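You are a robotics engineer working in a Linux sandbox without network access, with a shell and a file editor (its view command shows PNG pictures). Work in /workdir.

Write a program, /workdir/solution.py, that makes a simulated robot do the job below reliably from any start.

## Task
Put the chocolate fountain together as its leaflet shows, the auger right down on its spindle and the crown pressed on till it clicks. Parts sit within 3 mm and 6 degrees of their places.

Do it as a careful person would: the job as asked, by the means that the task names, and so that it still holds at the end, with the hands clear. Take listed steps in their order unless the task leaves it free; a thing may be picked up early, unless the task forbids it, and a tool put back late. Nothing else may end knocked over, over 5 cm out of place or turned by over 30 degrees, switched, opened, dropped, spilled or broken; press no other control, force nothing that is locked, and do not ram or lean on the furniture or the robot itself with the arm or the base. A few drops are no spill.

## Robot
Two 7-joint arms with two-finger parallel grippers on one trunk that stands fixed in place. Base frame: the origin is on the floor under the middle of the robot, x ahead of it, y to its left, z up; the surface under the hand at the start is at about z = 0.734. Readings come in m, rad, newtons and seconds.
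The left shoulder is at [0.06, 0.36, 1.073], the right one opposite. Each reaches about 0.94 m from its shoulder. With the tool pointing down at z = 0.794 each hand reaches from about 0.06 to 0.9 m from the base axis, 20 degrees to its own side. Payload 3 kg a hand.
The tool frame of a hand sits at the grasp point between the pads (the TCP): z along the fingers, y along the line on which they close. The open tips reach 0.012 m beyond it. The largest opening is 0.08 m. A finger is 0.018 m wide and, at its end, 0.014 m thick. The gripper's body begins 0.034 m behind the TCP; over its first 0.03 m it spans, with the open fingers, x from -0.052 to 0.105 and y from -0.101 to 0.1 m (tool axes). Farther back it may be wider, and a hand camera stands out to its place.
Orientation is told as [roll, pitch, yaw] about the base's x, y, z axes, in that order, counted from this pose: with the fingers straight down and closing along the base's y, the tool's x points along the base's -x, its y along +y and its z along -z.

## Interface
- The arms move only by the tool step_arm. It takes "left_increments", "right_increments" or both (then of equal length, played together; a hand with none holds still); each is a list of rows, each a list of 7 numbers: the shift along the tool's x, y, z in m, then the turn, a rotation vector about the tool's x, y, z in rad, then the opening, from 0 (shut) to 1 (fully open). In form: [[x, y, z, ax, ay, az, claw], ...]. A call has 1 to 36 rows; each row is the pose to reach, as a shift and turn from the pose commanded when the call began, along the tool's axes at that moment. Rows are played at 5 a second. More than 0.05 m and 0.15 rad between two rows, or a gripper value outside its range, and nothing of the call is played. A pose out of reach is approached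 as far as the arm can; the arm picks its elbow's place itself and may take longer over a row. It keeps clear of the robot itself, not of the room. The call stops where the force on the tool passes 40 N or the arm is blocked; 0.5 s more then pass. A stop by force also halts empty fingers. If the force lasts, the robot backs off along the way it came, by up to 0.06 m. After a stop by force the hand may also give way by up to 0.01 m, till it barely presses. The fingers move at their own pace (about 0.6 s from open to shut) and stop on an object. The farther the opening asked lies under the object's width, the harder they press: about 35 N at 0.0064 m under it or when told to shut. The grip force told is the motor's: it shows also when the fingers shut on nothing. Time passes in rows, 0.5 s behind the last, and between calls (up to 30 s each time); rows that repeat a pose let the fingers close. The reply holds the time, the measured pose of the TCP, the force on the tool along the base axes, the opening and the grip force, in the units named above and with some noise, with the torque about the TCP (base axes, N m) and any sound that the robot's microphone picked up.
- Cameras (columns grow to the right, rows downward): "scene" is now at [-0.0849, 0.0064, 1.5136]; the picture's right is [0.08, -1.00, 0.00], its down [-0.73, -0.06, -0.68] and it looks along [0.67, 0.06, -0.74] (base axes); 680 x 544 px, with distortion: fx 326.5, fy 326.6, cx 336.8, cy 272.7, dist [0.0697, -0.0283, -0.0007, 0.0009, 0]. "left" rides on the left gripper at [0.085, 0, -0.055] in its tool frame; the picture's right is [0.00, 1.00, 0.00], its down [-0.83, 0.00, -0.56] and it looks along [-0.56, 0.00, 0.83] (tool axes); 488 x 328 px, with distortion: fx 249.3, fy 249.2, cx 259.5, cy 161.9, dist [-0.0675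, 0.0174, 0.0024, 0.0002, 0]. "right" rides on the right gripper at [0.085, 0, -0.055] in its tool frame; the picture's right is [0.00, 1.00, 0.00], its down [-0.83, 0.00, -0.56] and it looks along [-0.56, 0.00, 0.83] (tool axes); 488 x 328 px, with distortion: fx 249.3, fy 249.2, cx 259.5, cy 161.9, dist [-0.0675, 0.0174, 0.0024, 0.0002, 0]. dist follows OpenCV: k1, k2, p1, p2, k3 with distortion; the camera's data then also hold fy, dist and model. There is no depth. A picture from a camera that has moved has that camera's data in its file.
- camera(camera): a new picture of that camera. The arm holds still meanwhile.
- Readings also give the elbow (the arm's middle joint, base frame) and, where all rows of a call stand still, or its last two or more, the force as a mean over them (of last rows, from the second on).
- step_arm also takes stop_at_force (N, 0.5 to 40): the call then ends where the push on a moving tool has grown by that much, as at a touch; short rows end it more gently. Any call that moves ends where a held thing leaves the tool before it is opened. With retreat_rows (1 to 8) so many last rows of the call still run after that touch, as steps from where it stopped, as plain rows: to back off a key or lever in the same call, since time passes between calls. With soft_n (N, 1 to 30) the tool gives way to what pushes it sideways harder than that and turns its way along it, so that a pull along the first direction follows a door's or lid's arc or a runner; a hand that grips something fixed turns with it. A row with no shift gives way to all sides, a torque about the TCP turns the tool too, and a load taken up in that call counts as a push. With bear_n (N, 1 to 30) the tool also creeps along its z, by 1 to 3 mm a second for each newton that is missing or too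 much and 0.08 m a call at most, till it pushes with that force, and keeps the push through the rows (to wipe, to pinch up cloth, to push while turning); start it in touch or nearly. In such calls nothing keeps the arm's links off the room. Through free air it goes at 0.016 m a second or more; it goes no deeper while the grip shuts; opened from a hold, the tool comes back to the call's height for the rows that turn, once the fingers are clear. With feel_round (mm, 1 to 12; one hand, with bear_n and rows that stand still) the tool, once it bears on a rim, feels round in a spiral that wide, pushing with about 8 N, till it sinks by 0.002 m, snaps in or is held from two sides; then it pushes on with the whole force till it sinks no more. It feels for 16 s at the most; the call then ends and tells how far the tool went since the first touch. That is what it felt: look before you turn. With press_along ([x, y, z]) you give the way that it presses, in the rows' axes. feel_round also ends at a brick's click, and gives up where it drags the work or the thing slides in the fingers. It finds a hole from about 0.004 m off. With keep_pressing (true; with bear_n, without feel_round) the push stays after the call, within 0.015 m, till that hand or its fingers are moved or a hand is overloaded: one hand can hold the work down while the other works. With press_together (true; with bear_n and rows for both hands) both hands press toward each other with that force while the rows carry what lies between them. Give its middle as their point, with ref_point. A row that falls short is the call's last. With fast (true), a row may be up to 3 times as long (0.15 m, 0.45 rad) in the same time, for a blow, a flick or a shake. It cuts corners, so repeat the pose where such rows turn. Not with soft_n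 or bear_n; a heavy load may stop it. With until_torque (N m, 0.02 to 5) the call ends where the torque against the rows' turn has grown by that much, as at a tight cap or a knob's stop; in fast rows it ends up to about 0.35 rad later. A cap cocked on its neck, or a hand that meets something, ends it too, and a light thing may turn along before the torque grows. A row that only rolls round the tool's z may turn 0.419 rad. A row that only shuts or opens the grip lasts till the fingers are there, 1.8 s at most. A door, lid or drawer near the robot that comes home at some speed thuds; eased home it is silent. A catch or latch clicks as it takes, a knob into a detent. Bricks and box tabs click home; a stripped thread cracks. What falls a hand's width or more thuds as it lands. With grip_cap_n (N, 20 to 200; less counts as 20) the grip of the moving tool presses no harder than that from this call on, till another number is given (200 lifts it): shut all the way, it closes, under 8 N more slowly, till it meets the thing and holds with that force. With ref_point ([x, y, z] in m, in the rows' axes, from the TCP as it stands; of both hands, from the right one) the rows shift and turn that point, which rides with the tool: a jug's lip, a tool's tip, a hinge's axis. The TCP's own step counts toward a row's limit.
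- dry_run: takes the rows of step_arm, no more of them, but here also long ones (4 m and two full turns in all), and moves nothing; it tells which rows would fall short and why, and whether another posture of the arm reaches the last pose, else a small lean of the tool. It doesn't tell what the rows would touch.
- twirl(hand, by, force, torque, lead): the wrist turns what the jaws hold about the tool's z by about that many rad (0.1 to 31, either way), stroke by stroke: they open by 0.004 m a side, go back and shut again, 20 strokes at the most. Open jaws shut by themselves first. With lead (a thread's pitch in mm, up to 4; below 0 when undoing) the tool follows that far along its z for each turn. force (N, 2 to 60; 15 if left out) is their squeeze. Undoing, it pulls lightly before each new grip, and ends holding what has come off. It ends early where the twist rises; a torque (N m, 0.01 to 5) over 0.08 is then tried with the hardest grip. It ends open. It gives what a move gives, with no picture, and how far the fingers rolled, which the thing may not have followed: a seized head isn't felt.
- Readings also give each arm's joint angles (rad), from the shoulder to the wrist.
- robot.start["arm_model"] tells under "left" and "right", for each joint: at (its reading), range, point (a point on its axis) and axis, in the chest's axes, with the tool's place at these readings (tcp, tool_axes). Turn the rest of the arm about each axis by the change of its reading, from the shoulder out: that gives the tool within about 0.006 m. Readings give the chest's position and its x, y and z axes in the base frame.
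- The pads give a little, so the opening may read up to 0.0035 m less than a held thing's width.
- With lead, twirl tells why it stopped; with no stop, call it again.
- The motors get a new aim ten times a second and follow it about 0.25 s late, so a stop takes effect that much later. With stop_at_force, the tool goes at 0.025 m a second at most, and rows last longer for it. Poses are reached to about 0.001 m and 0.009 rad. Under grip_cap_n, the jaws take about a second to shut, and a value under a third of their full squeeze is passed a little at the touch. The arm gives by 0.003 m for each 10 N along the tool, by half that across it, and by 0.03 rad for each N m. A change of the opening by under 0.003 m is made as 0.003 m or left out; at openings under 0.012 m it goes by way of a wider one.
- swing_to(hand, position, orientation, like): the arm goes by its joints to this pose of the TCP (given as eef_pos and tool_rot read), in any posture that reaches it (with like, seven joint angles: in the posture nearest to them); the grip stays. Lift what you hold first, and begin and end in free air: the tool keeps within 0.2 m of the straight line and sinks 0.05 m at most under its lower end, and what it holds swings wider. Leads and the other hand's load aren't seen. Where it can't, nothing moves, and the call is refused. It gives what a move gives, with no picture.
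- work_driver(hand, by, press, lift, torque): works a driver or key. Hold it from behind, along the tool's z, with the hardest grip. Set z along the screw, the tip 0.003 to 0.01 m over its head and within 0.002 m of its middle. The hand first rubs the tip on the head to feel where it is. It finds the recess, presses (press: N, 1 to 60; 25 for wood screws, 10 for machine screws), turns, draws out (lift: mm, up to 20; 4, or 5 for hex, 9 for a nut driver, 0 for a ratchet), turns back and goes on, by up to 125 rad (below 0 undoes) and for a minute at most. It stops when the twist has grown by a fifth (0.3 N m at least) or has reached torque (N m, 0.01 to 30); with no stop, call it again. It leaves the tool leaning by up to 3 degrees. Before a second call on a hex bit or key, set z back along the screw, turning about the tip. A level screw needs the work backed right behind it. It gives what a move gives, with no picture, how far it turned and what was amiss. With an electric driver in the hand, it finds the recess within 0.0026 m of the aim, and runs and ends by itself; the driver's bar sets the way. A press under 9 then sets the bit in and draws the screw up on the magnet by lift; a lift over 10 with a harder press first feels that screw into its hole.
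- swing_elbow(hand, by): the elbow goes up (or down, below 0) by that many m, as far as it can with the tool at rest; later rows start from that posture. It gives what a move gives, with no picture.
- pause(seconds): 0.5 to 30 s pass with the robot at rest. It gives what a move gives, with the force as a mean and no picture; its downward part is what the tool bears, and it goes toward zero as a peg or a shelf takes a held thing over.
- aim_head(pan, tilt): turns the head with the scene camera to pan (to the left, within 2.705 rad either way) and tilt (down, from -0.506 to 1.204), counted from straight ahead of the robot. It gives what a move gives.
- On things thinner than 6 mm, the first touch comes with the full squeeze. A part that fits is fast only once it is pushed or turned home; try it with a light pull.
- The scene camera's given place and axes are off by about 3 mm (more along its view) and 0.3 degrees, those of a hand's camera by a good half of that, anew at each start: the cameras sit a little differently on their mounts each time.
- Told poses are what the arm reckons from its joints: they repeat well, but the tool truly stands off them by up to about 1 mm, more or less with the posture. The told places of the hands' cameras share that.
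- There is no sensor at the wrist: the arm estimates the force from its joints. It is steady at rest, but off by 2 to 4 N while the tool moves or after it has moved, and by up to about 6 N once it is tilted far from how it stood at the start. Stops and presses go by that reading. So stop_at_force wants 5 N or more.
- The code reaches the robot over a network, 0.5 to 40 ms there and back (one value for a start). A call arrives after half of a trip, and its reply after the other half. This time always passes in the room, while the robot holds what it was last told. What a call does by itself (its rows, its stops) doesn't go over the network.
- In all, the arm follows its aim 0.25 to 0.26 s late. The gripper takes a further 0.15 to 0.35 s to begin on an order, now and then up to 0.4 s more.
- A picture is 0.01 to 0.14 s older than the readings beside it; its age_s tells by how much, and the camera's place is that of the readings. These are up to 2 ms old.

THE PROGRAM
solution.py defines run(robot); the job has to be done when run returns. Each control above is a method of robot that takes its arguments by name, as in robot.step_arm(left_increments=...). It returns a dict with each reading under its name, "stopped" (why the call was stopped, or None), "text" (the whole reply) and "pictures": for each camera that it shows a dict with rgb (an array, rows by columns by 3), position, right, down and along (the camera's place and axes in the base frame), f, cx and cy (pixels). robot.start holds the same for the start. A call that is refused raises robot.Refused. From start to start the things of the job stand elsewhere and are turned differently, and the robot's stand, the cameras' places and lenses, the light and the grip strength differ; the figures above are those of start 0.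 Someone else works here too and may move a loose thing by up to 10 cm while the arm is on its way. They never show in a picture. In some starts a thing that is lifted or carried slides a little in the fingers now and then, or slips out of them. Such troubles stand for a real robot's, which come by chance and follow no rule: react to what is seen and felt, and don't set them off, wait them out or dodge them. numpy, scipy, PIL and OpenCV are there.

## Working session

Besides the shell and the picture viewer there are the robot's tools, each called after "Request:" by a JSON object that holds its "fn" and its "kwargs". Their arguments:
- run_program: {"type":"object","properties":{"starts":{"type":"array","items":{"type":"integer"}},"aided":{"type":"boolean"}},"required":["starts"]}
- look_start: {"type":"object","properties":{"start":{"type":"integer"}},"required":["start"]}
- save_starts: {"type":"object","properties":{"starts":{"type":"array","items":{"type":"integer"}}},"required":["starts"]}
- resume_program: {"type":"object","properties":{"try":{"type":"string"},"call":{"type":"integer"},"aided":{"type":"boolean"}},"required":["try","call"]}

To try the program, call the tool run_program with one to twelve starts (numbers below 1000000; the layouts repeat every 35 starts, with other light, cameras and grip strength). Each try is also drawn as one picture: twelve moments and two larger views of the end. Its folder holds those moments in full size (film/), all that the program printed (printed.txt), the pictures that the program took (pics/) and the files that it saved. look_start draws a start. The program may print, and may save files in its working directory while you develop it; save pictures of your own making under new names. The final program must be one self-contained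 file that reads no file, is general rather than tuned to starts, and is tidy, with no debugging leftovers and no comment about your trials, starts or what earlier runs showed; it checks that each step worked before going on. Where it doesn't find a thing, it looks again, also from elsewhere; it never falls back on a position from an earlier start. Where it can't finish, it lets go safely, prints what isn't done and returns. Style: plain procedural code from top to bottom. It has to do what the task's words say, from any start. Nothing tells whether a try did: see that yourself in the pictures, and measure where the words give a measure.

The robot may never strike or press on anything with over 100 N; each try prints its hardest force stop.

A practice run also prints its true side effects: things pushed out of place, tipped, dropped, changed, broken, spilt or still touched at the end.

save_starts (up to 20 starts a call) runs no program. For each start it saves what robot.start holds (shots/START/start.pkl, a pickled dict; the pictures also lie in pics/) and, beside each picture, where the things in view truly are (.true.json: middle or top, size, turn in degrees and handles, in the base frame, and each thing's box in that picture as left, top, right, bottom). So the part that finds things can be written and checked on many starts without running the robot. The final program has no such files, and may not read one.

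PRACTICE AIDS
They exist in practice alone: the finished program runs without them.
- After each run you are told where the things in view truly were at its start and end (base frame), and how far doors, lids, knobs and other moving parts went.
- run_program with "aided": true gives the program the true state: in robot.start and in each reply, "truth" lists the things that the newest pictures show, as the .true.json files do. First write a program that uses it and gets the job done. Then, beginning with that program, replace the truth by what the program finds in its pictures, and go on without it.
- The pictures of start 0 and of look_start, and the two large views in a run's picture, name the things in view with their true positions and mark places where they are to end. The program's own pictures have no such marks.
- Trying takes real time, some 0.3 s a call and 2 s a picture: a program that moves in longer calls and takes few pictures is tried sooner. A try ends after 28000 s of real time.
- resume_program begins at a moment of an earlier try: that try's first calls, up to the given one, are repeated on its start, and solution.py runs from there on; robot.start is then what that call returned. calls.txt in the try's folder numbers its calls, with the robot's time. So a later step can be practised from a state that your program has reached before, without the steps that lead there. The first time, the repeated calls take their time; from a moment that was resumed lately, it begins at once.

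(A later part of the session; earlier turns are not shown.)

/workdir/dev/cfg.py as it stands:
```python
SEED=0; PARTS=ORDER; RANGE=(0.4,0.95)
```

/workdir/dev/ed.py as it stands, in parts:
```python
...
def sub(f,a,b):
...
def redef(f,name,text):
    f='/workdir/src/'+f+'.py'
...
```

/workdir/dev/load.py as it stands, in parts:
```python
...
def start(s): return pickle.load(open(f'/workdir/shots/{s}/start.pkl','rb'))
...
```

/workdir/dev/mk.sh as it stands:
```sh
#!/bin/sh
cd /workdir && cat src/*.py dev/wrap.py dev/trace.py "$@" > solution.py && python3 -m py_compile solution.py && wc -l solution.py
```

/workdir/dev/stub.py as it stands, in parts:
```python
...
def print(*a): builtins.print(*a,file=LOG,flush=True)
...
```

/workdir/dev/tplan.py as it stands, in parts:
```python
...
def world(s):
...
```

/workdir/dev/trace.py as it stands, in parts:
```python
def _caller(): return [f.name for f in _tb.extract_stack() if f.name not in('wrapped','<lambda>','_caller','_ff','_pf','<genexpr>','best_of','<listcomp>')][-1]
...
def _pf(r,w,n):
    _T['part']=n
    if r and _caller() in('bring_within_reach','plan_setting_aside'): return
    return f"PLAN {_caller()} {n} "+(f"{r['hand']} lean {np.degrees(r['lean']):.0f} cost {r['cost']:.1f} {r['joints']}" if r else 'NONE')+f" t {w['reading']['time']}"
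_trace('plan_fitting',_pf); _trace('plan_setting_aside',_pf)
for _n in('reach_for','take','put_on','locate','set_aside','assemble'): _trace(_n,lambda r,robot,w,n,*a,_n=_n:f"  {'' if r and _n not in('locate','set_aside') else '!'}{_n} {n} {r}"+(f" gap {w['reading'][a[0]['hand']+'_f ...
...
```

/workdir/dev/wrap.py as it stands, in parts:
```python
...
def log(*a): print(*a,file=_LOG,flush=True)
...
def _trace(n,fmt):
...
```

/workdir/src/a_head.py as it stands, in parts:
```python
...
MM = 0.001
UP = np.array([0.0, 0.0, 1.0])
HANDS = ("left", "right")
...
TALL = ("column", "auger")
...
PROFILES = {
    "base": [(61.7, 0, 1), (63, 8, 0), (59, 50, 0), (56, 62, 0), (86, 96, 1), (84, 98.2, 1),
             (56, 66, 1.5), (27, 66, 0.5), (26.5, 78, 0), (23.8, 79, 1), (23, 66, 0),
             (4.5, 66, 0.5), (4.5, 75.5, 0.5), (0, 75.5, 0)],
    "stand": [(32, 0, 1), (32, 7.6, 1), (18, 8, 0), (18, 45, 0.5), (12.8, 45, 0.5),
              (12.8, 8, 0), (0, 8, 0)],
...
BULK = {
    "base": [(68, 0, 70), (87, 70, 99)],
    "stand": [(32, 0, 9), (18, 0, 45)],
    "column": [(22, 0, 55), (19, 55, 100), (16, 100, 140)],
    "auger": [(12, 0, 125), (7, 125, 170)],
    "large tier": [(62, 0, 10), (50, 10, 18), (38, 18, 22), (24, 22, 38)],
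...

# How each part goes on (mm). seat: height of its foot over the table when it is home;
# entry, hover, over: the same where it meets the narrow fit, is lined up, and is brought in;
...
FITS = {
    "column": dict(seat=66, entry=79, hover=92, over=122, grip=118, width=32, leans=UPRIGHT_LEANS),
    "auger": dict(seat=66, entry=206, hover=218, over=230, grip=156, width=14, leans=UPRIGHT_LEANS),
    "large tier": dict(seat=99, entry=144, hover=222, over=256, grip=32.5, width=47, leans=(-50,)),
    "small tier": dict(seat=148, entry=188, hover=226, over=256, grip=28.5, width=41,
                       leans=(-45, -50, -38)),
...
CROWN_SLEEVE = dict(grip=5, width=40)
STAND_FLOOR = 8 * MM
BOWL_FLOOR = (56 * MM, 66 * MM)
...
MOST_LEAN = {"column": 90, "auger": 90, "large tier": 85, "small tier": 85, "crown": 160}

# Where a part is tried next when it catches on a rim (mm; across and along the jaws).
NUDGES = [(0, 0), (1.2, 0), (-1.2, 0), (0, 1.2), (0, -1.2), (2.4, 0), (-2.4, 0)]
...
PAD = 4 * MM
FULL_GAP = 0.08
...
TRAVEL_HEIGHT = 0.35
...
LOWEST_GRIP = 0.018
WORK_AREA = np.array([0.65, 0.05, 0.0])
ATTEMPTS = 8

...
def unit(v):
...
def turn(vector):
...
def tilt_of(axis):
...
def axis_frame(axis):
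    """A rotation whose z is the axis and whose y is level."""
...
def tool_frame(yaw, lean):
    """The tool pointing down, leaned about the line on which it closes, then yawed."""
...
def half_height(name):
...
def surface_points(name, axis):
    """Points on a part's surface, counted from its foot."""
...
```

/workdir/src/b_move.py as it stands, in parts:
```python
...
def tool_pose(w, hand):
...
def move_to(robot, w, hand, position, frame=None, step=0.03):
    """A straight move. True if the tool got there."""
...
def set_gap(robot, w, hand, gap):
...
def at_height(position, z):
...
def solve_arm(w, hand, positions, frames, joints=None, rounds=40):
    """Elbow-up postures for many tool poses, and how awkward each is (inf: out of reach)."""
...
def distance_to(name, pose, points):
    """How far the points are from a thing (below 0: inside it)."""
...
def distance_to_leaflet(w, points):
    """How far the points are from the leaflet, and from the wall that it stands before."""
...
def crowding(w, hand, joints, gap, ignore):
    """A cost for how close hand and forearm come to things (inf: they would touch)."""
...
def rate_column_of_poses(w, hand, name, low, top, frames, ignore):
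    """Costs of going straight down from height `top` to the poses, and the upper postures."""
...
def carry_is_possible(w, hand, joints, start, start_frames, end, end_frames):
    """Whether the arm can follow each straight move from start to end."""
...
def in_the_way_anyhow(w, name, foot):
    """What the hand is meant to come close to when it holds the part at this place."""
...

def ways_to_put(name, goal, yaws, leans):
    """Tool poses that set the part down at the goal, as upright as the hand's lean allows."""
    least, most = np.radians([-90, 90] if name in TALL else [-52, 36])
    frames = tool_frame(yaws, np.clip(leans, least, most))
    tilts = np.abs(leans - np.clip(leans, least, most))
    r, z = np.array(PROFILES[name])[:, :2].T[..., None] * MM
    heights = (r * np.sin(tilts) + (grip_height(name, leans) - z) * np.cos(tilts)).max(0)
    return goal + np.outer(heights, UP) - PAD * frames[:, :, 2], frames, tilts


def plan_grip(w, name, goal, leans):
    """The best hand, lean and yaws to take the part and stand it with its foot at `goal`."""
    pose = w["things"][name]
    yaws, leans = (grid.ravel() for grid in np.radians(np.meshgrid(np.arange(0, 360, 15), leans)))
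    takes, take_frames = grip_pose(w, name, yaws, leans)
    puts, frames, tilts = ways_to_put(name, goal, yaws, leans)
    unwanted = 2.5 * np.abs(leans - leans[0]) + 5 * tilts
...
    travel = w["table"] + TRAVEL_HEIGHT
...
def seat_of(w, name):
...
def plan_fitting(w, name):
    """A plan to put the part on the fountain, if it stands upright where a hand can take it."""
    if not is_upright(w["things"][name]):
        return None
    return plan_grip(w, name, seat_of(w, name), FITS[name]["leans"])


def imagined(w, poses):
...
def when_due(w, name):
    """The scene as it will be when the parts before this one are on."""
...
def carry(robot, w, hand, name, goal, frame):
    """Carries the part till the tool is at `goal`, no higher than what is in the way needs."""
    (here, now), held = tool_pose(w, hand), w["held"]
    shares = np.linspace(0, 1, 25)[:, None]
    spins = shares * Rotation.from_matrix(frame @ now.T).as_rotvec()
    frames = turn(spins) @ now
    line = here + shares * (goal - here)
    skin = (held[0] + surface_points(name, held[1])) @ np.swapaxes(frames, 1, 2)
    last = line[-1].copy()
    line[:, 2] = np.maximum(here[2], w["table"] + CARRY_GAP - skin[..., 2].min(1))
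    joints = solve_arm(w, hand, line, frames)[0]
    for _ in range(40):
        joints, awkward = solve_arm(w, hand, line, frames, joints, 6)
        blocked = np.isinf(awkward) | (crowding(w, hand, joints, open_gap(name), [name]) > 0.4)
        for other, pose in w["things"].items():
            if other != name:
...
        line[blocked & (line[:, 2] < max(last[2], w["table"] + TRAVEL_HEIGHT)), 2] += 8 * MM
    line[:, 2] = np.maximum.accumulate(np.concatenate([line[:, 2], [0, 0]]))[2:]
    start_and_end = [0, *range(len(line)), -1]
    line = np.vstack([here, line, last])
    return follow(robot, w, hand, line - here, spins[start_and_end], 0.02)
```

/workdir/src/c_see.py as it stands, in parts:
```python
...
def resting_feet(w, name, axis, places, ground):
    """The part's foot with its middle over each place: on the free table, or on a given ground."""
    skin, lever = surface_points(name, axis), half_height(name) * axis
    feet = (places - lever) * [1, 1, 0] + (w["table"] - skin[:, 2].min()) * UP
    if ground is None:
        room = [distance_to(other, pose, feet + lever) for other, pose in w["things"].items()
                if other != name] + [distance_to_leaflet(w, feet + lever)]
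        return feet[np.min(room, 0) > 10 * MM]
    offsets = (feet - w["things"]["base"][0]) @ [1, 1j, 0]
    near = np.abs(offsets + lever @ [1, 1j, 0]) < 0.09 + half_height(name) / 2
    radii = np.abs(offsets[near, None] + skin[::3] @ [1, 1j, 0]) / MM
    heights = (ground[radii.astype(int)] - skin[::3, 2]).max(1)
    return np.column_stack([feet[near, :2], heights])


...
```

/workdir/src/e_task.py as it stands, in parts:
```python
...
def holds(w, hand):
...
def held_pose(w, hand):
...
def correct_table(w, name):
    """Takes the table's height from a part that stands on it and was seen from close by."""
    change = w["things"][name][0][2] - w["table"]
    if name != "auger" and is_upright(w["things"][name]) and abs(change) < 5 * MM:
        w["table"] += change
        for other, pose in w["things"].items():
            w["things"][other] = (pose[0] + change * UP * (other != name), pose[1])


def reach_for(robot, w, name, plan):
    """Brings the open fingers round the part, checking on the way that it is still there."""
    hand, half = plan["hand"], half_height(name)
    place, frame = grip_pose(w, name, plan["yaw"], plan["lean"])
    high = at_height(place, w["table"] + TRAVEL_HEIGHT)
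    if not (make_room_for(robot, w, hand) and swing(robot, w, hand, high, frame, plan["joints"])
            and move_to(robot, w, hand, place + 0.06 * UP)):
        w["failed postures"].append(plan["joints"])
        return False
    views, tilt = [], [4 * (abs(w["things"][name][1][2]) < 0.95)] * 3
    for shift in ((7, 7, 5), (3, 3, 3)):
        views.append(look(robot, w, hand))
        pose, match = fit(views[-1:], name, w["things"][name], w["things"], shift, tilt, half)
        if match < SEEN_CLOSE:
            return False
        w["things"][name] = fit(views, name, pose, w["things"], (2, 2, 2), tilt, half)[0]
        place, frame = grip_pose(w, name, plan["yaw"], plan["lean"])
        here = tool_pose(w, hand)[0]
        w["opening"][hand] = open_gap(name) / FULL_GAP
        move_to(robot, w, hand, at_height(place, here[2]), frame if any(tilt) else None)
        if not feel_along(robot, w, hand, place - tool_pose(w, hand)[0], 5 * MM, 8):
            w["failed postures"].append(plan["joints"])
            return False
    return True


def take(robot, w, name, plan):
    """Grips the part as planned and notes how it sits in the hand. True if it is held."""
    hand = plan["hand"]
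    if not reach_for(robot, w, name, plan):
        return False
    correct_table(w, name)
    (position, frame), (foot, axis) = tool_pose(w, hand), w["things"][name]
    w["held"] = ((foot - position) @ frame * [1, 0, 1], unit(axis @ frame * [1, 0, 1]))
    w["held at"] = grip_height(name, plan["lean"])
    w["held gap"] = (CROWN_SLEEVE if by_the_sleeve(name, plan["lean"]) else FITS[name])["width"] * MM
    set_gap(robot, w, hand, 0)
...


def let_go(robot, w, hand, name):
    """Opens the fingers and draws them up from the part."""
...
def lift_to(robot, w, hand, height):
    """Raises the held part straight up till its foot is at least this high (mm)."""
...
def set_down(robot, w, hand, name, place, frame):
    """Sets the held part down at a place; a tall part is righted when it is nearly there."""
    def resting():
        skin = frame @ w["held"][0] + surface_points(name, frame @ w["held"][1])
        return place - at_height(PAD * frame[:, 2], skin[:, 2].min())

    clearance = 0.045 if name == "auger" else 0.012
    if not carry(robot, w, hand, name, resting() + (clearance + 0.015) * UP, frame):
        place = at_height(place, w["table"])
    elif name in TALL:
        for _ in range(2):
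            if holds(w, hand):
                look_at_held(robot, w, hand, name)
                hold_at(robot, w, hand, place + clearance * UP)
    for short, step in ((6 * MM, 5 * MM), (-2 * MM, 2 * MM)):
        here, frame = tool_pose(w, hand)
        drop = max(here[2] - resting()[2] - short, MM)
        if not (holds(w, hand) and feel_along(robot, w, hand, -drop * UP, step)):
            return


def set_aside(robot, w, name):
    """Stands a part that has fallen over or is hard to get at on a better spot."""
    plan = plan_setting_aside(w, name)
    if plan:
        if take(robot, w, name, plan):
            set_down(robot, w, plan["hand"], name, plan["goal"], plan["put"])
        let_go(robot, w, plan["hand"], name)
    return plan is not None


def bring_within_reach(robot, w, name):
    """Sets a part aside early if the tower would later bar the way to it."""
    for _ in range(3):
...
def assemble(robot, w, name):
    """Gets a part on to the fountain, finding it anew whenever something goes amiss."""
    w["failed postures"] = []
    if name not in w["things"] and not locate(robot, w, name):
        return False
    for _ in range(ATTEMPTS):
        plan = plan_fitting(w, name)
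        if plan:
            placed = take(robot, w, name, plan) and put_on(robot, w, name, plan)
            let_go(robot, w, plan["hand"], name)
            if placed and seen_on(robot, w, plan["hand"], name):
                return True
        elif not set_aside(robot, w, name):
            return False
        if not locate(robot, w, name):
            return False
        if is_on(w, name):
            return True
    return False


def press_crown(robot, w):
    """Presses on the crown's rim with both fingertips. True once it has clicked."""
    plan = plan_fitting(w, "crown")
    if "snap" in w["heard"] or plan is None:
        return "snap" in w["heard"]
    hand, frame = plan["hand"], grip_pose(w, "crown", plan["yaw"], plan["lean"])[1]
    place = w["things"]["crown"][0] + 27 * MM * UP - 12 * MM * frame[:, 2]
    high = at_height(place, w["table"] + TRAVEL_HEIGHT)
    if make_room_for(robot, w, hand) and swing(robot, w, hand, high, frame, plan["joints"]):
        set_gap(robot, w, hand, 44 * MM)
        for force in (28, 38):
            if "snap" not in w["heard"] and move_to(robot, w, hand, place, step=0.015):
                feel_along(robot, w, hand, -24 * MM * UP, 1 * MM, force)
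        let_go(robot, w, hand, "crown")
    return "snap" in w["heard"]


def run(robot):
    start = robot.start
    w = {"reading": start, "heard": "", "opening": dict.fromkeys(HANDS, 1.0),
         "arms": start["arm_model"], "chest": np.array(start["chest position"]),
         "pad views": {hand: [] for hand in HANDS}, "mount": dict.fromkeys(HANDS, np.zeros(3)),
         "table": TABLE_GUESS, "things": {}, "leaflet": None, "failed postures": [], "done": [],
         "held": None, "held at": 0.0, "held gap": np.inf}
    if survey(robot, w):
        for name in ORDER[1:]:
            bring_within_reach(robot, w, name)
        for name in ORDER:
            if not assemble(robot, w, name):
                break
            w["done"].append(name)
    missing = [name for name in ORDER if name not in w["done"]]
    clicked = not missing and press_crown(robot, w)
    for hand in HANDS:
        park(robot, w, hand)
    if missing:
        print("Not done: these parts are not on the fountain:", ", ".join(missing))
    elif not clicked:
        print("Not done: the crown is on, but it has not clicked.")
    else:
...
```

```bash
cd /workdir && cp -r src src_v1 && python3 dev/an.py 014 9
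```

```text
014_start60
  STOP lift_to move_to row 6 (right hand): the held thing left the tool; [0.0, -1.7, 3.1] [-0.6, 1.1, 1.2]
  !locate column True
  !slide_on auger False h 206.4 F [-0.2, -0.2, 1.9] gap 0.0139
014_start62
  STOP put_on carry row 5 (left hand): the held thing left the tool; thud [1.2, 0.4, -0.6] [-0.3, -1.4, 0.8]
  !carry column False h 121.7 F [1.2, 0.4, -0.6] gap 0.0
  !locate column True
  PLAN assemble column NONE t 82.2
  PLAN set_aside column NONE t 82.2
  !set_aside column False
  !assemble column False
014_start63
  fit look_at_held small tier (6, 1, 16) m 0.65 d [-0.8 -1.5 -3.1] tilt 1.0 at [726.7 88.2 996.3]
014_start64
  fit look_at_held large tier (6, 1, 16) m 0.50 d [ 0.9 0.7 -2.7] tilt 1.1 at [682.5 43.7 994.6]
  STOP put_on carry row 7 (left hand): the held thing left the tool; [-0.5, 1.6, -3.3] [0.9, 1.4, 1.2]
  !carry small tier False h 87.6 F [-0.5, 1.6, -3.3] gap 0.0
  !locate small tier True
  STOP put_on carry row 10 (left hand): the held thing left the tool; [0.5, 0.0, -2.3] [0.6, -0.4, 1.5]
  !carry crown False h 127.9 F [0.5, 0.0, -2.3] gap 0.0095
  !locate crown True
  STOP put_on carry row 5 (left hand): the held thing left the tool; [-0.5, 0.8, -2.9] [-0.5, 2.4, 0.2]
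  !carry crown False h 64.2 F [-0.5, 0.8, -2.9] gap 0.0372
014_start67
  STOP put_on carry row 7 (left hand): the held thing left the tool; [-1.3, 0.5, -3.2] [-0.8, -0.7, 0.2]
  !carry small tier False h 37.3 F [-1.3, 0.5, -3.2] gap 0.0
  !locate small tier True
  STOP put_on carry row 5 (left hand): the held thing left the tool; [-1.4, 1.8, -0.5] [-0.6, 0.5, -0.5]
  !carry small tier False h 30.1 F [-1.4, 1.8, -0.5] gap 0.0
  !locate small tier True
  STOP put_on carry row 12 (left hand): the held thing left the tool; thud [-1.3, 2.8, -3.6] [-1.0, -0.1, -1.2]
  !carry crown False h 157.6 F [-1.3, 2.8, -3.6] gap 0.0
  !locate crown True
014_start68
  fit reach_for small tier (3, 3, 3) m 0.02 d [-0.8 -0.6 1.5] at [ 633.3 -118.2 743.3]
  !locate small tier True
```

```bash
cd /workdir && cat > dev/q4.py <<'EOF'
from tplan import *
def lying(s,n,rng):
    w=world(s); w.update({'failed postures':[],'table places':[f for f,_ in w['things'].values()]}); w=when_due(w,n)
    if w['leaflet']: w['table places'].append(w['leaflet'][0])
    while 1:
        a=rng.uniform(0,6.28); ax=np.array([np.cos(a),np.sin(a),0]); m=w['things'][n][0]*.7+w['things']['base'][0]*.3+rng.normal(size=3)*.07
        f=at_height(m-ax*half_height(n),w['table']+(.022 if n=='column' else .012)); P=f+surface_points(n,ax)
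        if min(distance_to(o,p,P).min() for o,p in w['things'].items() if o!=n)>0 and distance_to_leaflet(w,P).min()>0: break
    w['things'][n]=(f,ax); return w
if __name__=='__main__':
  rng=np.random.default_rng(0)
  for n in ('column','auger'):
    res=[]
    for s in range(35):
        w=lying(s,n,rng); f,ax=w['things'][n]; row=[]
        Y,L=(g.ravel() for g in np.meshgrid(np.radians([b+a for a in(-24,-12,0,12,24) for b in (0,180)]),np.radians(np.arange(-150,151,15))))
        F0=axis_frame(ax)@tool_frame(Y,L); F0=F0[F0[:,2,2]<-.45]
        for hs,sk in (([FITS[n]['grip']],[0]),([12,45,78,110,130] if n=='column' else [10,45,80,110,156],[0]),([12,78,125] if n=='column' else [10,80,156],[-25,25]),([12,78,125] if n=='column' else [10,80,156],[-45,45])):
            F=np.vstack([turn(np.radians(k)*UP)@F0 for k in sk for h in hs]); H=np.concatenate([[h]*len(F0) for k in sk for h in hs])
            T=f+np.outer(H*MM,ax)-PAD*F[:,:,2]; T[:,2]=np.maximum(T[:,2],w['table']+.018)
            row.append(sum(np.isfinite(rate_column_of_poses(w,h,n,T,w['table']+.35,F,[n])[1]).sum() for h in HANDS)>0)
        res.append(row)
    print(n,np.maximum.accumulate(np.array(res),1).mean(0))
EOF
python3 dev/q4.py
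```

```text
column [0.63 0.89 0.97 0.97]
auger [0.43 0.91 0.97 1.  ]
```

```bash
cd /workdir && python3 - <<'EOF'
import sys; sys.path.insert(0,'dev')
from ed import *
A,B,C,D,E='a_head','b_move','c_see','d_look','e_task'
s=open('src/a_head.py').read()
a=s.index('# How each part goes on'); b=s.index('STAND_FLOOR =')
s=s[:a]+'''# How each part goes on. seat: height (mm) of its foot over the table when it is home; entry,
# hover, over: the same where it meets the narrow fit, is lined up, and is brought in; leans:
# the hand's leans (degrees), best first. With the camera on top it can go down beside the tower.
FITS = {
    "column": dict(seat=66, entry=79, hover=92, over=122, leans=(0, -15, 15, -28)),
    "auger": dict(seat=66, entry=206, hover=218, over=230, leans=(0, -15, 15, -28)),
    "large tier": dict(seat=99, entry=144, hover=222, over=256, leans=(-50,)),
    "small tier": dict(seat=148, entry=188, hover=226, over=256, leans=(-45, -50, -38)),
    "crown": dict(seat=194, entry=206, hover=244, over=256, leans=(0, -15, 15, -28)),
}

# Where a part can be held: height and diameter (mm), and the way that leaning pads have to
# shift so that their corners clear a dome or cone. It is put on with the first of these.
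GRIPS = {
    "column": [(118, 32, 0), (42, 44, 0), (70, 38, 0), (88, 38, 0), (12, 44, 0), (130, 32, 0)],
    "auger": [(156, 14, 0), (70, 22, 0), (40, 22, 0), (100, 22, 0), (12, 22, 0)],
    "large tier": [(32.5, 47, 1)],
    "small tier": [(28.5, 41, 1)],
    "crown": [(21, 56, 0), (5, 40, -1)],
}
'''+s[b:]
s=s.replace('ATTEMPTS = 8','ATTEMPTS = 12')
open('src/a_head.py','w').write(s)
redef(B,'by_the_sleeve','')
redef(B,'grip_height','''
def grip_height(grip, lean):
    """Height of the pads' middle on the part."""
    corner = 9 * (np.abs(np.cos(lean)) + np.abs(np.sin(lean)) - 1)
    return (grip[0] + grip[2] * corner) * MM
''')
redef(B,'open_gap','''
def open_gap(grip):
    return min(FULL_GAP, (grip[1] + 26) * MM)
''')
redef(B,'rate_column_of_poses','''
def rate_descents(w, hand, low, frames, top, gap, ignore):
    """Costs of going straight down from height `top` to the poses, and the upper postures."""
    joints, cost = solve_arm(w, hand, low, frames)
    fine = np.flatnonzero(np.isfinite(cost))
    if len(fine):
        cost[fine] += crowding(w, hand, joints[fine], gap, ignore)
        for share in (0.1, 0.25, 0.5, 1.0):
            higher = low[fine] + np.outer(share * (top - low[fine, 2]), UP)
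            joints[fine], awkward = solve_arm(w, hand, higher, frames[fine], joints[fine], 12)
            crowded = crowding(w, hand, joints[fine], gap, ignore)
            cost[fine] = np.maximum(cost[fine], awkward + crowded)
    for posture in w["failed postures"]:
        cost += np.abs(joints - posture).max(1) < 0.6
    return joints, cost
''')
redef(B,'grip_pose','''
def grip_pose(w, pose, grip, yaw, lean):
    """The tool's pose on a part, with yaw and lean counted as if the part stood upright."""
    foot, axis = pose
    frame = axis_frame(axis) @ tool_frame(yaw, lean)
    position = foot + np.multiply.outer(grip_height(grip, lean), axis) - PAD * frame[..., 2]
    position[..., 2] = np.maximum(position[..., 2], w["table"] + LOWEST_GRIP)
    return position, frame
''')
redef(B,'ways_to_put','''
def ways_to_put(w, name, goal, grip, yaws, leans):
    """Tool poses that set the part down as near to the goal as the hand can lean over the
    table, and the tilts that the part is left with."""
    if name in TALL:
        return *grip_pose(w, goal, grip, yaws, leans), 0 * leans
    possible = np.clip(leans, *np.radians(LOW_LEANS))
    frames, tilts = tool_frame(yaws, possible), np.abs(leans - possible)
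    r, z = np.array(PROFILES[name])[:, :2].T[..., None] * MM
    heights = (r * np.sin(tilts) + (grip_height(grip, leans) - z) * np.cos(tilts)).max(0)
    return goal[0] + np.outer(heights, UP) - PAD * frames[:, :, 2], frames, tilts
''')
sub(A,'# Where a part is tried next','''# How far the hand can lean either way when it is low over the table (degrees).
LOW_LEANS = (-52, 36)

# Where a part is tried next''')
redef(B,'plan_grip','''
def plan_grip(w, name, goal, grip, leans):
    """The best hand, lean and yaws to take the part and bring it to the pose `goal`."""
    pose, gap = w["things"][name], open_gap(grip)
    yaws, leans = (grid.ravel() for grid in np.radians(np.meshgrid(np.arange(0, 360, 15), leans)))
    takes, take_frames = grip_pose(w, pose, grip, yaws, leans)
    puts, frames, tilts = ways_to_put(w, name, goal, grip, yaws, leans)
    unwanted = 2.5 * np.abs(np.abs(leans) - abs(leans[0])) + 5 * tilts
    unwanted[(tilts > 0) & (tilts > min(tilt_of(pose[1]) - 0.5, 1.8))] = np.inf
    travel = w["table"] + TRAVEL_HEIGHT
    top = max(travel, w["table"] + (FITS[name]["over"] + grip[0] + 10) * MM)
    best = None
    for hand in HANDS:
        take_joints, take_cost = rate_descents(w, hand, takes, take_frames, travel, gap,
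                                               in_the_way_anyhow(w, name, pose[0]))
        if np.isinf(take_cost + unwanted).all():
            continue
        put_joints, put_cost = rate_descents(w, hand, puts, frames, top, gap,
                                             in_the_way_anyhow(w, name, goal[0]))
        cost = (take_cost + unwanted)[:, None] + put_cost
        cost += 0.1 * np.abs(take_joints[:, None] - put_joints).sum(2)
        cost[leans[:, None] != leans] = np.inf
        i, j = np.unravel_index(np.argsort(cost, axis=None)[:40], cost.shape)
        fine = np.isfinite(cost[i, j]) & carry_is_possible(
            w, hand, take_joints[i], takes[i] * [1, 1, 0] + travel * UP, take_frames[i],
            puts[j] * [1, 1, 0] + top * UP, frames[j])
        i, j = i[np.argmax(fine)], j[np.argmax(fine)]
        if fine.any() and (best is None or cost[i, j] < best["cost"]):
            best = dict(cost=cost[i, j], hand=hand, joints=take_joints[i], put=frames[j],
                        hold=(grip, yaws[i], leans[i]),
                        place=at_height(puts[j] + PAD * frames[j][:, 2], w["table"]))
    return best
''')
sub(B,'plan_grip(w, name, seat_of(w, name), FITS[name]["leans"])','plan_grip(w, name, (seat_of(w, name), UP), GRIPS[name][0], FITS[name]["leans"])')
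redef(B,'plan_setting_aside','''
def room_round(w, name, points):
    """How far the points are from everything but the named thing."""
    return np.min([distance_to(other, pose, points) for other, pose in w["things"].items()
                   if other != name] + [distance_to_leaflet(w, points)], 0)


def free_spots(w, name):
    """Spots for the part, roomiest first, between places that are known to be on the table."""
    places = np.array(w["table places"])
    spots = np.random.default_rng(0).dirichlet([0.4] * len(places), 2000) @ places
    spots[:, 2] = w["table"]
    room = np.minimum(room_round(w, name, spots), room_round(w, name, spots + 0.08 * UP))
    chosen = []
    while len(chosen) < 6 and room.max() > (BULK[name][0][0] + 12) * MM:
        chosen.append(spots[room.argmax()])
        room[np.linalg.norm(spots - chosen[-1], axis=1) < 0.06] = 0
    return chosen


def plan_standing_up(w, name):
    """A plan to stand the part on a free spot from which it can be put on when it is due."""
    leans = sorted((lean for lean in range(-160, 161, 10) if abs(lean) <= MOST_LEAN[name]), key=abs)
    for spot in free_spots(w, name):
        for grip in GRIPS[name][:1 if name in TALL else None]:
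            plan = plan_grip(w, name, (spot, UP), grip, leans)
            if plan and plan_fitting(imagined(when_due(w, name), {name: (spot, UP)}), name):
                return plan
    return None


def plan_laying_free(w, name):
    """A plan to lay a fallen tall part, held anywhere, where its top can be got at."""
    leans = sorted([*range(-135, -30, 15), *range(45, 150, 15)], key=lambda a: abs(abs(a) - 90))
    axes = turn(np.outer([0, 1, -1, 2, -2], UP)) @ unit(w["things"][name][1] * [1, 1, 0])
    goals = [(spot - half_height(name) * axis + BULK[name][0][0] * MM * UP, axis)
             for spot in free_spots(w, name)[:3] for axis in axes]
    for goal in goals:
        clear = room_round(w, name, goal[0] + surface_points(name, goal[1])).min() > 0.012
        if clear and plan_standing_up(imagined(w, {name: goal}), name):
            for grip in GRIPS[name][1:] + GRIPS[name][:1]:
                plan = plan_grip(w, name, goal, grip, leans)
                if plan:
                    return plan
    return None
''')
sub(B,'crowding(w, hand, joints, open_gap(name), [name])','crowding(w, hand, joints, w["open gap"], [name])')
sub(B,'''        for other, pose in w["things"].items():
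            if other != name:
                blocked |= distance_to(other, pose, line[:, None] + skin).min(1) < 18 * MM
''','''        blocked |= room_round(w, name, line[:, None] + skin).min(1) < 18 * MM
''')
sub(C,'''        room = [distance_to(other, pose, feet + lever) for other, pose in w["things"].items()
                if other != name] + [distance_to_leaflet(w, feet + lever)]
        return feet[np.min(room, 0) > 10 * MM]
''','''        return feet[room_round(w, name, feet + lever) > 10 * MM]
''')
s=open('src/e_task.py').read()
s=s.replace('grip_pose(w, name, plan["yaw"], plan["lean"])','grip_pose(w, w["things"][name], *plan["hold"])').replace('grip_pose(w, "crown", plan["yaw"], plan["lean"])','grip_pose(w, w["things"]["crown"], *plan["hold"])')
s=s.replace('open_gap(name)','w["open gap"]')
s=s.replace('"held at": 0.0, "held gap": np.inf}','"held at": 0.0, "held gap": np.inf, "open gap": FULL_GAP}')
open('src/e_task.py','w').write(s)
redef(E,'take','''
def take(robot, w, name, plan):
    """Grips the part as planned and notes how it sits in the hand. True if it is held."""
    hand, (grip, _, lean) = plan["hand"], plan["hold"]
    w["open gap"] = open_gap(grip)
    if not reach_for(robot, w, name, plan):
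        return False
    correct_table(w, name)
    (position, frame), (foot, axis) = tool_pose(w, hand), w["things"][name]
    w["held"] = ((foot - position) @ frame * [1, 0, 1], unit(axis @ frame * [1, 0, 1]))
    w["held at"], w["held gap"] = grip_height(grip, lean), grip[1] * MM
    set_gap(robot, w, hand, 0)
    return holds(w, hand)
''')
redef(E,'set_aside','''
def set_aside(robot, w, name):
    """Moves a part that has fallen over or is hard to get at. False if there is no way to."""
    plan = plan_standing_up(w, name)
    if plan is None and name in TALL and abs(w["things"][name][1][2]) < 0.9:
        plan = plan_laying_free(w, name)
    if plan:
        if take(robot, w, name, plan):
            set_down(robot, w, plan["hand"], name, plan["place"], plan["put"])
        let_go(robot, w, plan["hand"], name)
    return plan is not None
''')
sub(E,'    elif name in TALL:\n','    elif name in TALL and held_pose(w, hand)[1][2] > 0.7:\n')
sub(E,'''        elif not set_aside(robot, w, name):
            return False
''','''        else:
            set_aside(robot, w, name)
''')
s=open('dev/trace.py').read()
s=s.replace("_trace('plan_setting_aside',_pf)","_trace('plan_standing_up',_pf); _trace('plan_laying_free',_pf)").replace("if r and _caller() in('bring_within_reach','plan_setting_aside'): return","if r and _caller()=='bring_within_reach' or _caller().startswith('plan_'): return")
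s=s.replace("lean {np.degrees(r['lean']):.0f}","grip {r['hold'][0][0]} lean {np.degrees(r['hold'][2]):.0f}")
open('dev/trace.py','w').write(s)
EOF
cat > dev/tip.py <<'EOF'
# on the first grip, the part is turned over near the table and dropped; the parts before it are skipped
_D={}; _put_on=put_on; _survey=survey
def put_on(robot,w,name,plan):
    if name!=_D['part'] or _D.get('n'): return _put_on(robot,w,name,plan)
    _D['n']=1; h=plan['hand']; g=_D['g']; p,F=tool_pose(w,h)
    lift_to(robot,w,h,60 if name in TALL else 110); p,F=tool_pose(w,h); to=unit((w['things']['base'][0]-p)*[1,1,0])
    if name=='auger': move_to(robot,w,h,p+.05*to); p=p+.05*to
    ang=g.choice([-.5,.5]) if name in TALL else -np.sign(plan['hold'][2] or 1)*1.5
    move_to(robot,w,h,p,turn(-F[:,1]*ang)@F); set_gap(robot,w,h,.08); w['held gap']=np.inf; log('!DROP',name); return False
def survey(robot,w):
    g=np.random.default_rng(zlib.crc32(repr(robot.start['left_eef_pos']).encode())+SEED); _D.update(g=g,part=PARTS[g.integers(len(PARTS))])
    return _survey(robot,w)
_assemble=assemble
def assemble(robot,w,name): return not _D.get('n') and _assemble(robot,w,name)
EOF
echo "SEED=0; PARTS=TALL" > dev/cfg.py; dev/mk.sh dev/cfg.py dev/tip.py
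cat > dev/dr.sh <<'EOF'
for d in runs/$1*; do echo $d; sed -n '/DROP/,$p' $d/log.txt | grep "DROP\|  find\|PLAN set_aside\|Error\|STOP\|assemble .* \(True\|False\)\|!carry\|!swing\|!take" | grep -v "lower_to\|set_down feel" | tr -s ' ' | sed 's/true tilt/tt/;s/stopped in row/row/;s/err \[[-0-9. ]*\] tt/&/;s/\(cost [0-9.]*\).*/\1/;s/! find//' | cut -c1-75 | head -${2:-12}; done
EOF
```

```text
1406 solution.py
```

Request:
{"fn": "run_program", "kwargs": {"starts": [19,20,24,25,26,28], "aided": true}}

```text
start 19: the program ran to its end; ended at 701 s after 207 calls; force stops 0; side effects: none; picture: runs/015_start19/film.png
truly, at the start (base frame, m): fountain base middle [0.66, 0.119, 0.784], turned -108.0 degrees; fountain column middle [0.529, 0.172, 0.805], turned -76.0 degrees; fountain auger middle [0.542, -0.015, 0.828], turned -111.0 degrees; large fountain tier middle [0.686, 0.325, 0.754], turned 107.0 degrees; small fountain tier middle [0.614, -0.147, 0.752], turned 49.0 degrees; fountain crown middle [0.502, -0.099, 0.746], turned -142.0 degrees; auger stand middle [0.542, -0.015, 0.758], turned -111.0 degrees
truly, at the end (base frame, m): fountain base middle [0.66, 0.119, 0.784], turned -108.0 degrees; fountain column middle [0.66, 0.119, 0.871], turned -122.0 degrees; fountain auger middle [0.542, -0.015, 0.828], turned -111.0 degrees; large fountain tier middle [0.686, 0.325, 0.754], turned 107.0 degrees; small fountain tier middle [0.614, -0.147, 0.752], turned 49.0 degrees; fountain crown middle [0.502, -0.099, 0.746], turned -142.0 degrees
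Not done: these parts are not on the fountain: auger, large tier, small tier, crown

start 20: the program ran to its end; ended at 203 s after 100 calls; force stops 0; side effects: none; picture: runs/015_start20/film.png
truly, at the start (base frame, m): fountain base middle [0.665, 0.036, 0.776], turned -169.0 degrees; fountain column middle [0.69, 0.246, 0.797], turned 113.0 degrees; fountain auger middle [0.475, -0.045, 0.82], turned -94.0 degrees; large fountain tier middle [0.856, 0.157, 0.746], turned -25.0 degrees; small fountain tier middle [0.563, -0.137, 0.744], turned -12.0 degrees; fountain crown middle [0.504, -0.237, 0.738], turned 63.0 degrees; auger stand middle [0.475, -0.045, 0.749], turned -94.0 degrees; fountain leaflet middle [0.877, -0.16, 0.859], turned -132.0 degrees
truly, at the end (base frame, m): fountain base middle [0.665, 0.036, 0.776], turned -169.0 degrees; fountain column middle [0.665, 0.037, 0.863], turned -66.0 degrees; fountain auger middle [0.475, -0.045, 0.82], turned -94.0 degrees; large fountain tier middle [0.856, 0.157, 0.746], turned -25.0 degrees; small fountain tier middle [0.563, -0.137, 0.744], turned -12.0 degrees; fountain crown middle [0.504, -0.237, 0.738], turned 63.0 degrees
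Not done: these parts are not on the fountain: auger, large tier, small tier, crown

start 24: the program ran to its end; ended at 208 s after 123 calls; force stops 0; side effects: none; picture: runs/015_start24/film.png
truly, at the start (base frame, m): fountain base middle [0.686, 0.015, 0.779], turned -131.0 degrees; fountain column middle [0.541, 0.114, 0.8], turned -23.0 degrees; fountain auger middle [0.521, -0.043, 0.823], turned -171.0 degrees; large fountain tier middle [0.828, 0.151, 0.749], turned 147.0 degrees; small fountain tier middle [0.565, -0.204, 0.747], turned 51.0 degrees; fountain crown middle [0.445, -0.11, 0.741], turned 18.0 degrees; auger stand middle [0.521, -0.043, 0.752], turned -171.0 degrees; fountain leaflet middle [0.819, -0.246, 0.863], turned -138.0 degrees
truly, at the end (base frame, m): fountain base middle [0.686, 0.015, 0.779], turned -131.0 degrees; fountain column middle [0.686, 0.015, 0.866], turned -37.0 degrees; fountain auger middle [0.686, 0.015, 0.881], turned -129.0 degrees; large fountain tier middle [0.828, 0.151, 0.749], turned 147.0 degrees; small fountain tier middle [0.565, -0.204, 0.747], turned 51.0 degrees; fountain crown middle [0.437, -0.116, 0.741], turned 20.0 degrees
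Not done: these parts are not on the fountain: large tier, small tier, crown

start 25: the program ran to its end; ended at 790 s after 247 calls; force stops 0; side effects: none; picture: runs/015_start25/film.png
truly, at the start (base frame, m): fountain base middle [0.683, -0.002, 0.783], turned 136.0 degrees; fountain column middle [0.586, 0.122, 0.804], turned -17.0 degrees; fountain auger middle [0.487, 0.029, 0.827], turned -144.0 degrees; large fountain tier middle [0.866, 0.182, 0.753], turned 137.0 degrees; small fountain tier middle [0.625, -0.164, 0.751], turned -132.0 degrees; fountain crown middle [0.514, -0.113, 0.745], turned 51.0 degrees; auger stand middle [0.487, 0.029, 0.757], turned -144.0 degrees; fountain leaflet middle [0.886, -0.232, 0.867], turned -119.0 degrees
truly, at the end (base frame, m): fountain base middle [0.683, -0.002, 0.783], turned 136.0 degrees; fountain column middle [0.683, -0.002, 0.87], turned -33.0 degrees; fountain auger middle [0.59, 0.136, 0.746], turned 124.0 degrees; large fountain tier middle [0.866, 0.182, 0.753], turned 137.0 degrees; small fountain tier middle [0.625, -0.164, 0.751], turned -132.0 degrees; fountain crown middle [0.565, -0.124, 0.745], turned 64.0 degrees
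Not done: these parts are not on the fountain: auger, large tier, small tier, crown

start 26: the program ran to its end; ended at 1092 s after 295 calls; force stops 0; side effects: none; picture: runs/015_start26/film.png
truly, at the start (base frame, m): fountain base middle [0.656, 0.185, 0.787], turned -122.0 degrees; fountain column middle [0.749, 0.277, 0.808], turned 49.0 degrees; fountain auger middle [0.489, 0.197, 0.831], turned -115.0 degrees; large fountain tier middle [0.82, 0.438, 0.757], turned -169.0 degrees; small fountain tier middle [0.605, -0.026, 0.755], turned 131.0 degrees; fountain crown middle [0.493, 0.065, 0.749], turned 62.0 degrees; auger stand middle [0.489, 0.197, 0.761], turned -115.0 degrees
truly, at the end (base frame, m): fountain base middle [0.656, 0.185, 0.787], turned -122.0 degrees; fountain column middle [0.788, 0.299, 0.76], turned 158.0 degrees; fountain auger middle [0.489, 0.197, 0.831], turned -115.0 degrees; large fountain tier middle [0.82, 0.438, 0.757], turned -169.0 degrees; small fountain tier middle [0.605, -0.026, 0.755], turned 131.0 degrees; fountain crown middle [0.493, 0.065, 0.749], turned 62.0 degrees
Not done: these parts are not on the fountain: column, auger, large tier, small tier, crown

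start 28: the program ran to its end; ended at 441 s after 215 calls; force stops 0; side effects: none; picture: runs/015_start28/film.png
truly, at the start (base frame, m): fountain base middle [0.729, 0.093, 0.777], turned -30.0 degrees; fountain column middle [0.708, 0.336, 0.798], turned 58.0 degrees; fountain auger middle [0.497, 0.016, 0.821], turned -133.0 degrees; large fountain tier middle [0.877, 0.249, 0.747], turned 93.0 degrees; small fountain tier middle [0.597, -0.033, 0.745], turned -153.0 degrees; fountain crown middle [0.446, -0.07, 0.739], turned 136.0 degrees; auger stand middle [0.497, 0.016, 0.751], turned -133.0 degrees; fountain leaflet middle [0.848, -0.181, 0.861], turned -137.0 degrees
truly, at the end (base frame, m): fountain base middle [0.729, 0.093, 0.777], turned -30.0 degrees; fountain column middle [0.729, 0.093, 0.864], turned 43.0 degrees; fountain auger middle [0.729, 0.093, 0.879], turned 156.0 degrees; large fountain tier middle [0.877, 0.249, 0.747], turned 93.0 degrees; small fountain tier middle [0.585, -0.129, 0.745], turned -153.0 degrees; fountain crown middle [0.446, -0.07, 0.739], turned 136.0 degrees
Not done: these parts are not on the fountain: large tier, small tier, crown
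```

```bash
cd /workdir && sh dev/dr.sh 015 13
```

```text
runs/015_start19
!DROP column
 column m 0.36 tilt 137.4 err [305.7 -63.4 136.4] tt 90 r 190 z 22
 column m 0.16 tilt 90.0 err [371. -35.2 0.3] tt 90 r 190 z 22
 column m 0.35 tilt 90.0 err [-0.1 -0.3 0.3] tt 90 r 190 z 22
 column m 0.29 tilt 90.0 err [-0.1 -0.3 0.3] tt 90 r 190 z 22
 column m 0.36 tilt 0.0 err [222.4 38.6 48.3] tt 90 r 190 z 22
 column m 0.14 tilt 0.0 err [222.6 38.9 48.3] tt 90 r 190 z 22
 column m 0.27 tilt 90.0 err [ 0.4 -0.4 0.3] tt 90 r 190 z 22
 column m 0.23 tilt 90.0 err [ 0.1 -0.7 0.3] tt 90 r 190 z 22
 column m 0.29 tilt 123.4 err [215. 25.7 95. ] tt 90 r 190 z 22
 column m 0.29 tilt 16.6 err [195.5 -39.9 122.2] tt 90 r 190 z 22
PLAN set_aside column left grip 118 lean 0 cost 0.1
 !take column False gap 0.0799 table err 0.3
runs/015_start20
!DROP column
 column m 0.40 tilt 140.0 err [ 57.2 -330.3 139.5] tt 90 r 262 z 21
 column m 0.18 tilt 81.6 err [ -32.2 -289.9 101. ] tt 90 r 262 z 21
 column m 0.29 tilt 90.0 err [ 7.2 -1.6 0.7] tt 90 r 262 z 21
 column m 0.26 tilt 90.0 err [ 0.9 -0.1 0.7] tt 90 r 262 z 21
PLAN set_aside column left grip 118 lean 40 cost 2.6
 column m 0.45 tilt 0.0 err [1.1 0.2 0.7] tt 0 r 193 z 69
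 column m 0.43 tilt 0.0 err [1.1 0. 0.7] tt 0 r 193 z 69
 assemble column True
runs/015_start24
!DROP auger
 auger m 0.41 tilt 90.0 err [-1.1 0.7 0.7] tt 90 r 236 z 11
 auger m 0.41 tilt 90.0 err [-0.8 0.3 0.7] tt 90 r 236 z 11
PLAN set_aside auger right grip 156 lean 40 cost 2.9
 auger m 0.49 tilt 0.0 err [-0.4 0.7 0.8] tt 0 r 170 z 84
 auger m 0.48 tilt 0.0 err [-0.2 -0.2 0.8] tt 0 r 170 z 84
 assemble auger True
runs/015_start25
!DROP auger
 auger m 0.33 tilt 90.0 err [ 0. 1. -0.1] tt 90 r 176 z 12
 auger m 0.32 tilt 90.0 err [ 0.4 -0.1 -0.1] tt 90 r 176 z 12
PLAN set_aside auger NONE t 128.2
PLAN set_aside auger NONE t 128.2
 auger m 0.39 tilt 145.5 err [216. 47.6 166.7] tt 90 r 176 z 12
 auger m 0.60 tilt 11.8 err [189.5 40.7 267. ] tt 90 r 176 z 12
PLAN set_aside auger right grip 156 lean -10 cost 0.6
 !take auger False gap 0.0801 table err 1.0
 auger m 0.32 tilt 90.0 err [ 36.9 -252.7 -0.1] tt 90 r 176 z 12
 auger m 0.18 tilt 0.0 err [ 28.1 -277.9 73. ] tt 90 r 176 z 12
 auger m 0.34 tilt 90.0 err [-0.8 1.7 -0.1] tt 90 r 176 z 12
 auger m 0.30 tilt 0.0 err [ -6.2 -53.7 73. ] tt 90 r 176 z 12
runs/015_start26
runs/015_start28
!DROP auger
 auger m 0.45 tilt 110.9 err [189.2 125.7 215.2] tt 90 r 204 z 11
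 auger m 0.22 tilt 163.2 err [209. 104.4 167.2] tt 90 r 204 z 11
PLAN set_aside auger NONE t 111.0
 auger m 0.32 tilt 90.0 err [-1.9 1.1 0.6] tt 90 r 204 z 11
 auger m 0.32 tilt 90.0 err [-2. 1.4 0.6] tt 90 r 204 z 11
PLAN set_aside auger left grip 156 lean 40 cost 3.6
 STOP reach_for feel_along row 12 (left hand): the force on the tool change
 !take auger False gap 0.0397 table err 0.7
 auger m 0.32 tilt 90.0 err [-1.6 0.1 0.6] tt 90 r 204 z 11
 auger m 0.32 tilt 90.0 err [-0.5 0. 0.6] tt 90 r 204 z 11
PLAN set_aside auger left grip 156 lean 40 cost 4.6
 STOP reach_for feel_along row 12 (left hand): the force on the tool change
```

```bash
cd /workdir && ls && ls dev src runs | head -150 && wc -l src/*.py && cat dev/mk.sh
```

```text
__pycache__
dev
pics
runs
shots
solution.py
src
src_v1
start0
summ.py
dev:
an.py
cfg.py
dr.sh
drop.py
e1.py
e2.py
e3.py
e4.py
ed.py
geo.py
h1.py
lib0.py
load.py
m1.py
m2.py
m3.py
m4.py
m5.py
mk.sh
mont.py
p1.py
p2.py
p3.py
q1.py
q2.py
q3.py
q4.py
s1.py
s2.py
s3.py
s4.py
show.py
stub.py
stub2.py
tip.py
tplan.py
trace.py
v1.py
v2.py
v3.py
v4.py
v5.py
v6.py
v7.py
wrap.py

runs:
002_start1
004_start0
005_start0
006_start0
006_start11
006_start31
006_start34
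007_start0
008_start0
008_start1
008_start2
008_start3
009_start10
009_start11
009_start12
009_start13
009_start2
009_start3
009_start4
009_start5
009_start6
009_start7
009_start8
009_start9
010_start47
010_start49
010_start50
010_start51
010_start52
010_start53
010_start54
010_start55
010_start56
010_start57
010_start58
010_start59
011_start0
011_start1
011_start4
011_start8
012_start11
012_start12
012_start15
012_start16
012_start2
012_start23
012_start27
012_start3
012_start4
012_start6
013_start10
013_start13
013_start14
013_start17
013_start18
013_start19
013_start20
013_start21
013_start22
013_start5
013_start7
013_start9
014_start60
014_start61
014_start62
014_start63
014_start64
014_start65
014_start66
014_start67
014_start68
014_start69
015_start19
015_start20
015_start24
015_start25
015_start26
015_start28

src:
a_head.py
b_move.py
c_see.py
d_look.py
e_task.py
  175 src/a_head.py
  411 src/b_move.py
  266 src/c_see.py
  152 src/d_look.py
  322 src/e_task.py
 1326 total
#!/bin/sh
cd /workdir && cat src/*.py dev/wrap.py dev/trace.py "$@" > solution.py && python3 -m py_compile solution.py && wc -l solution.py
```

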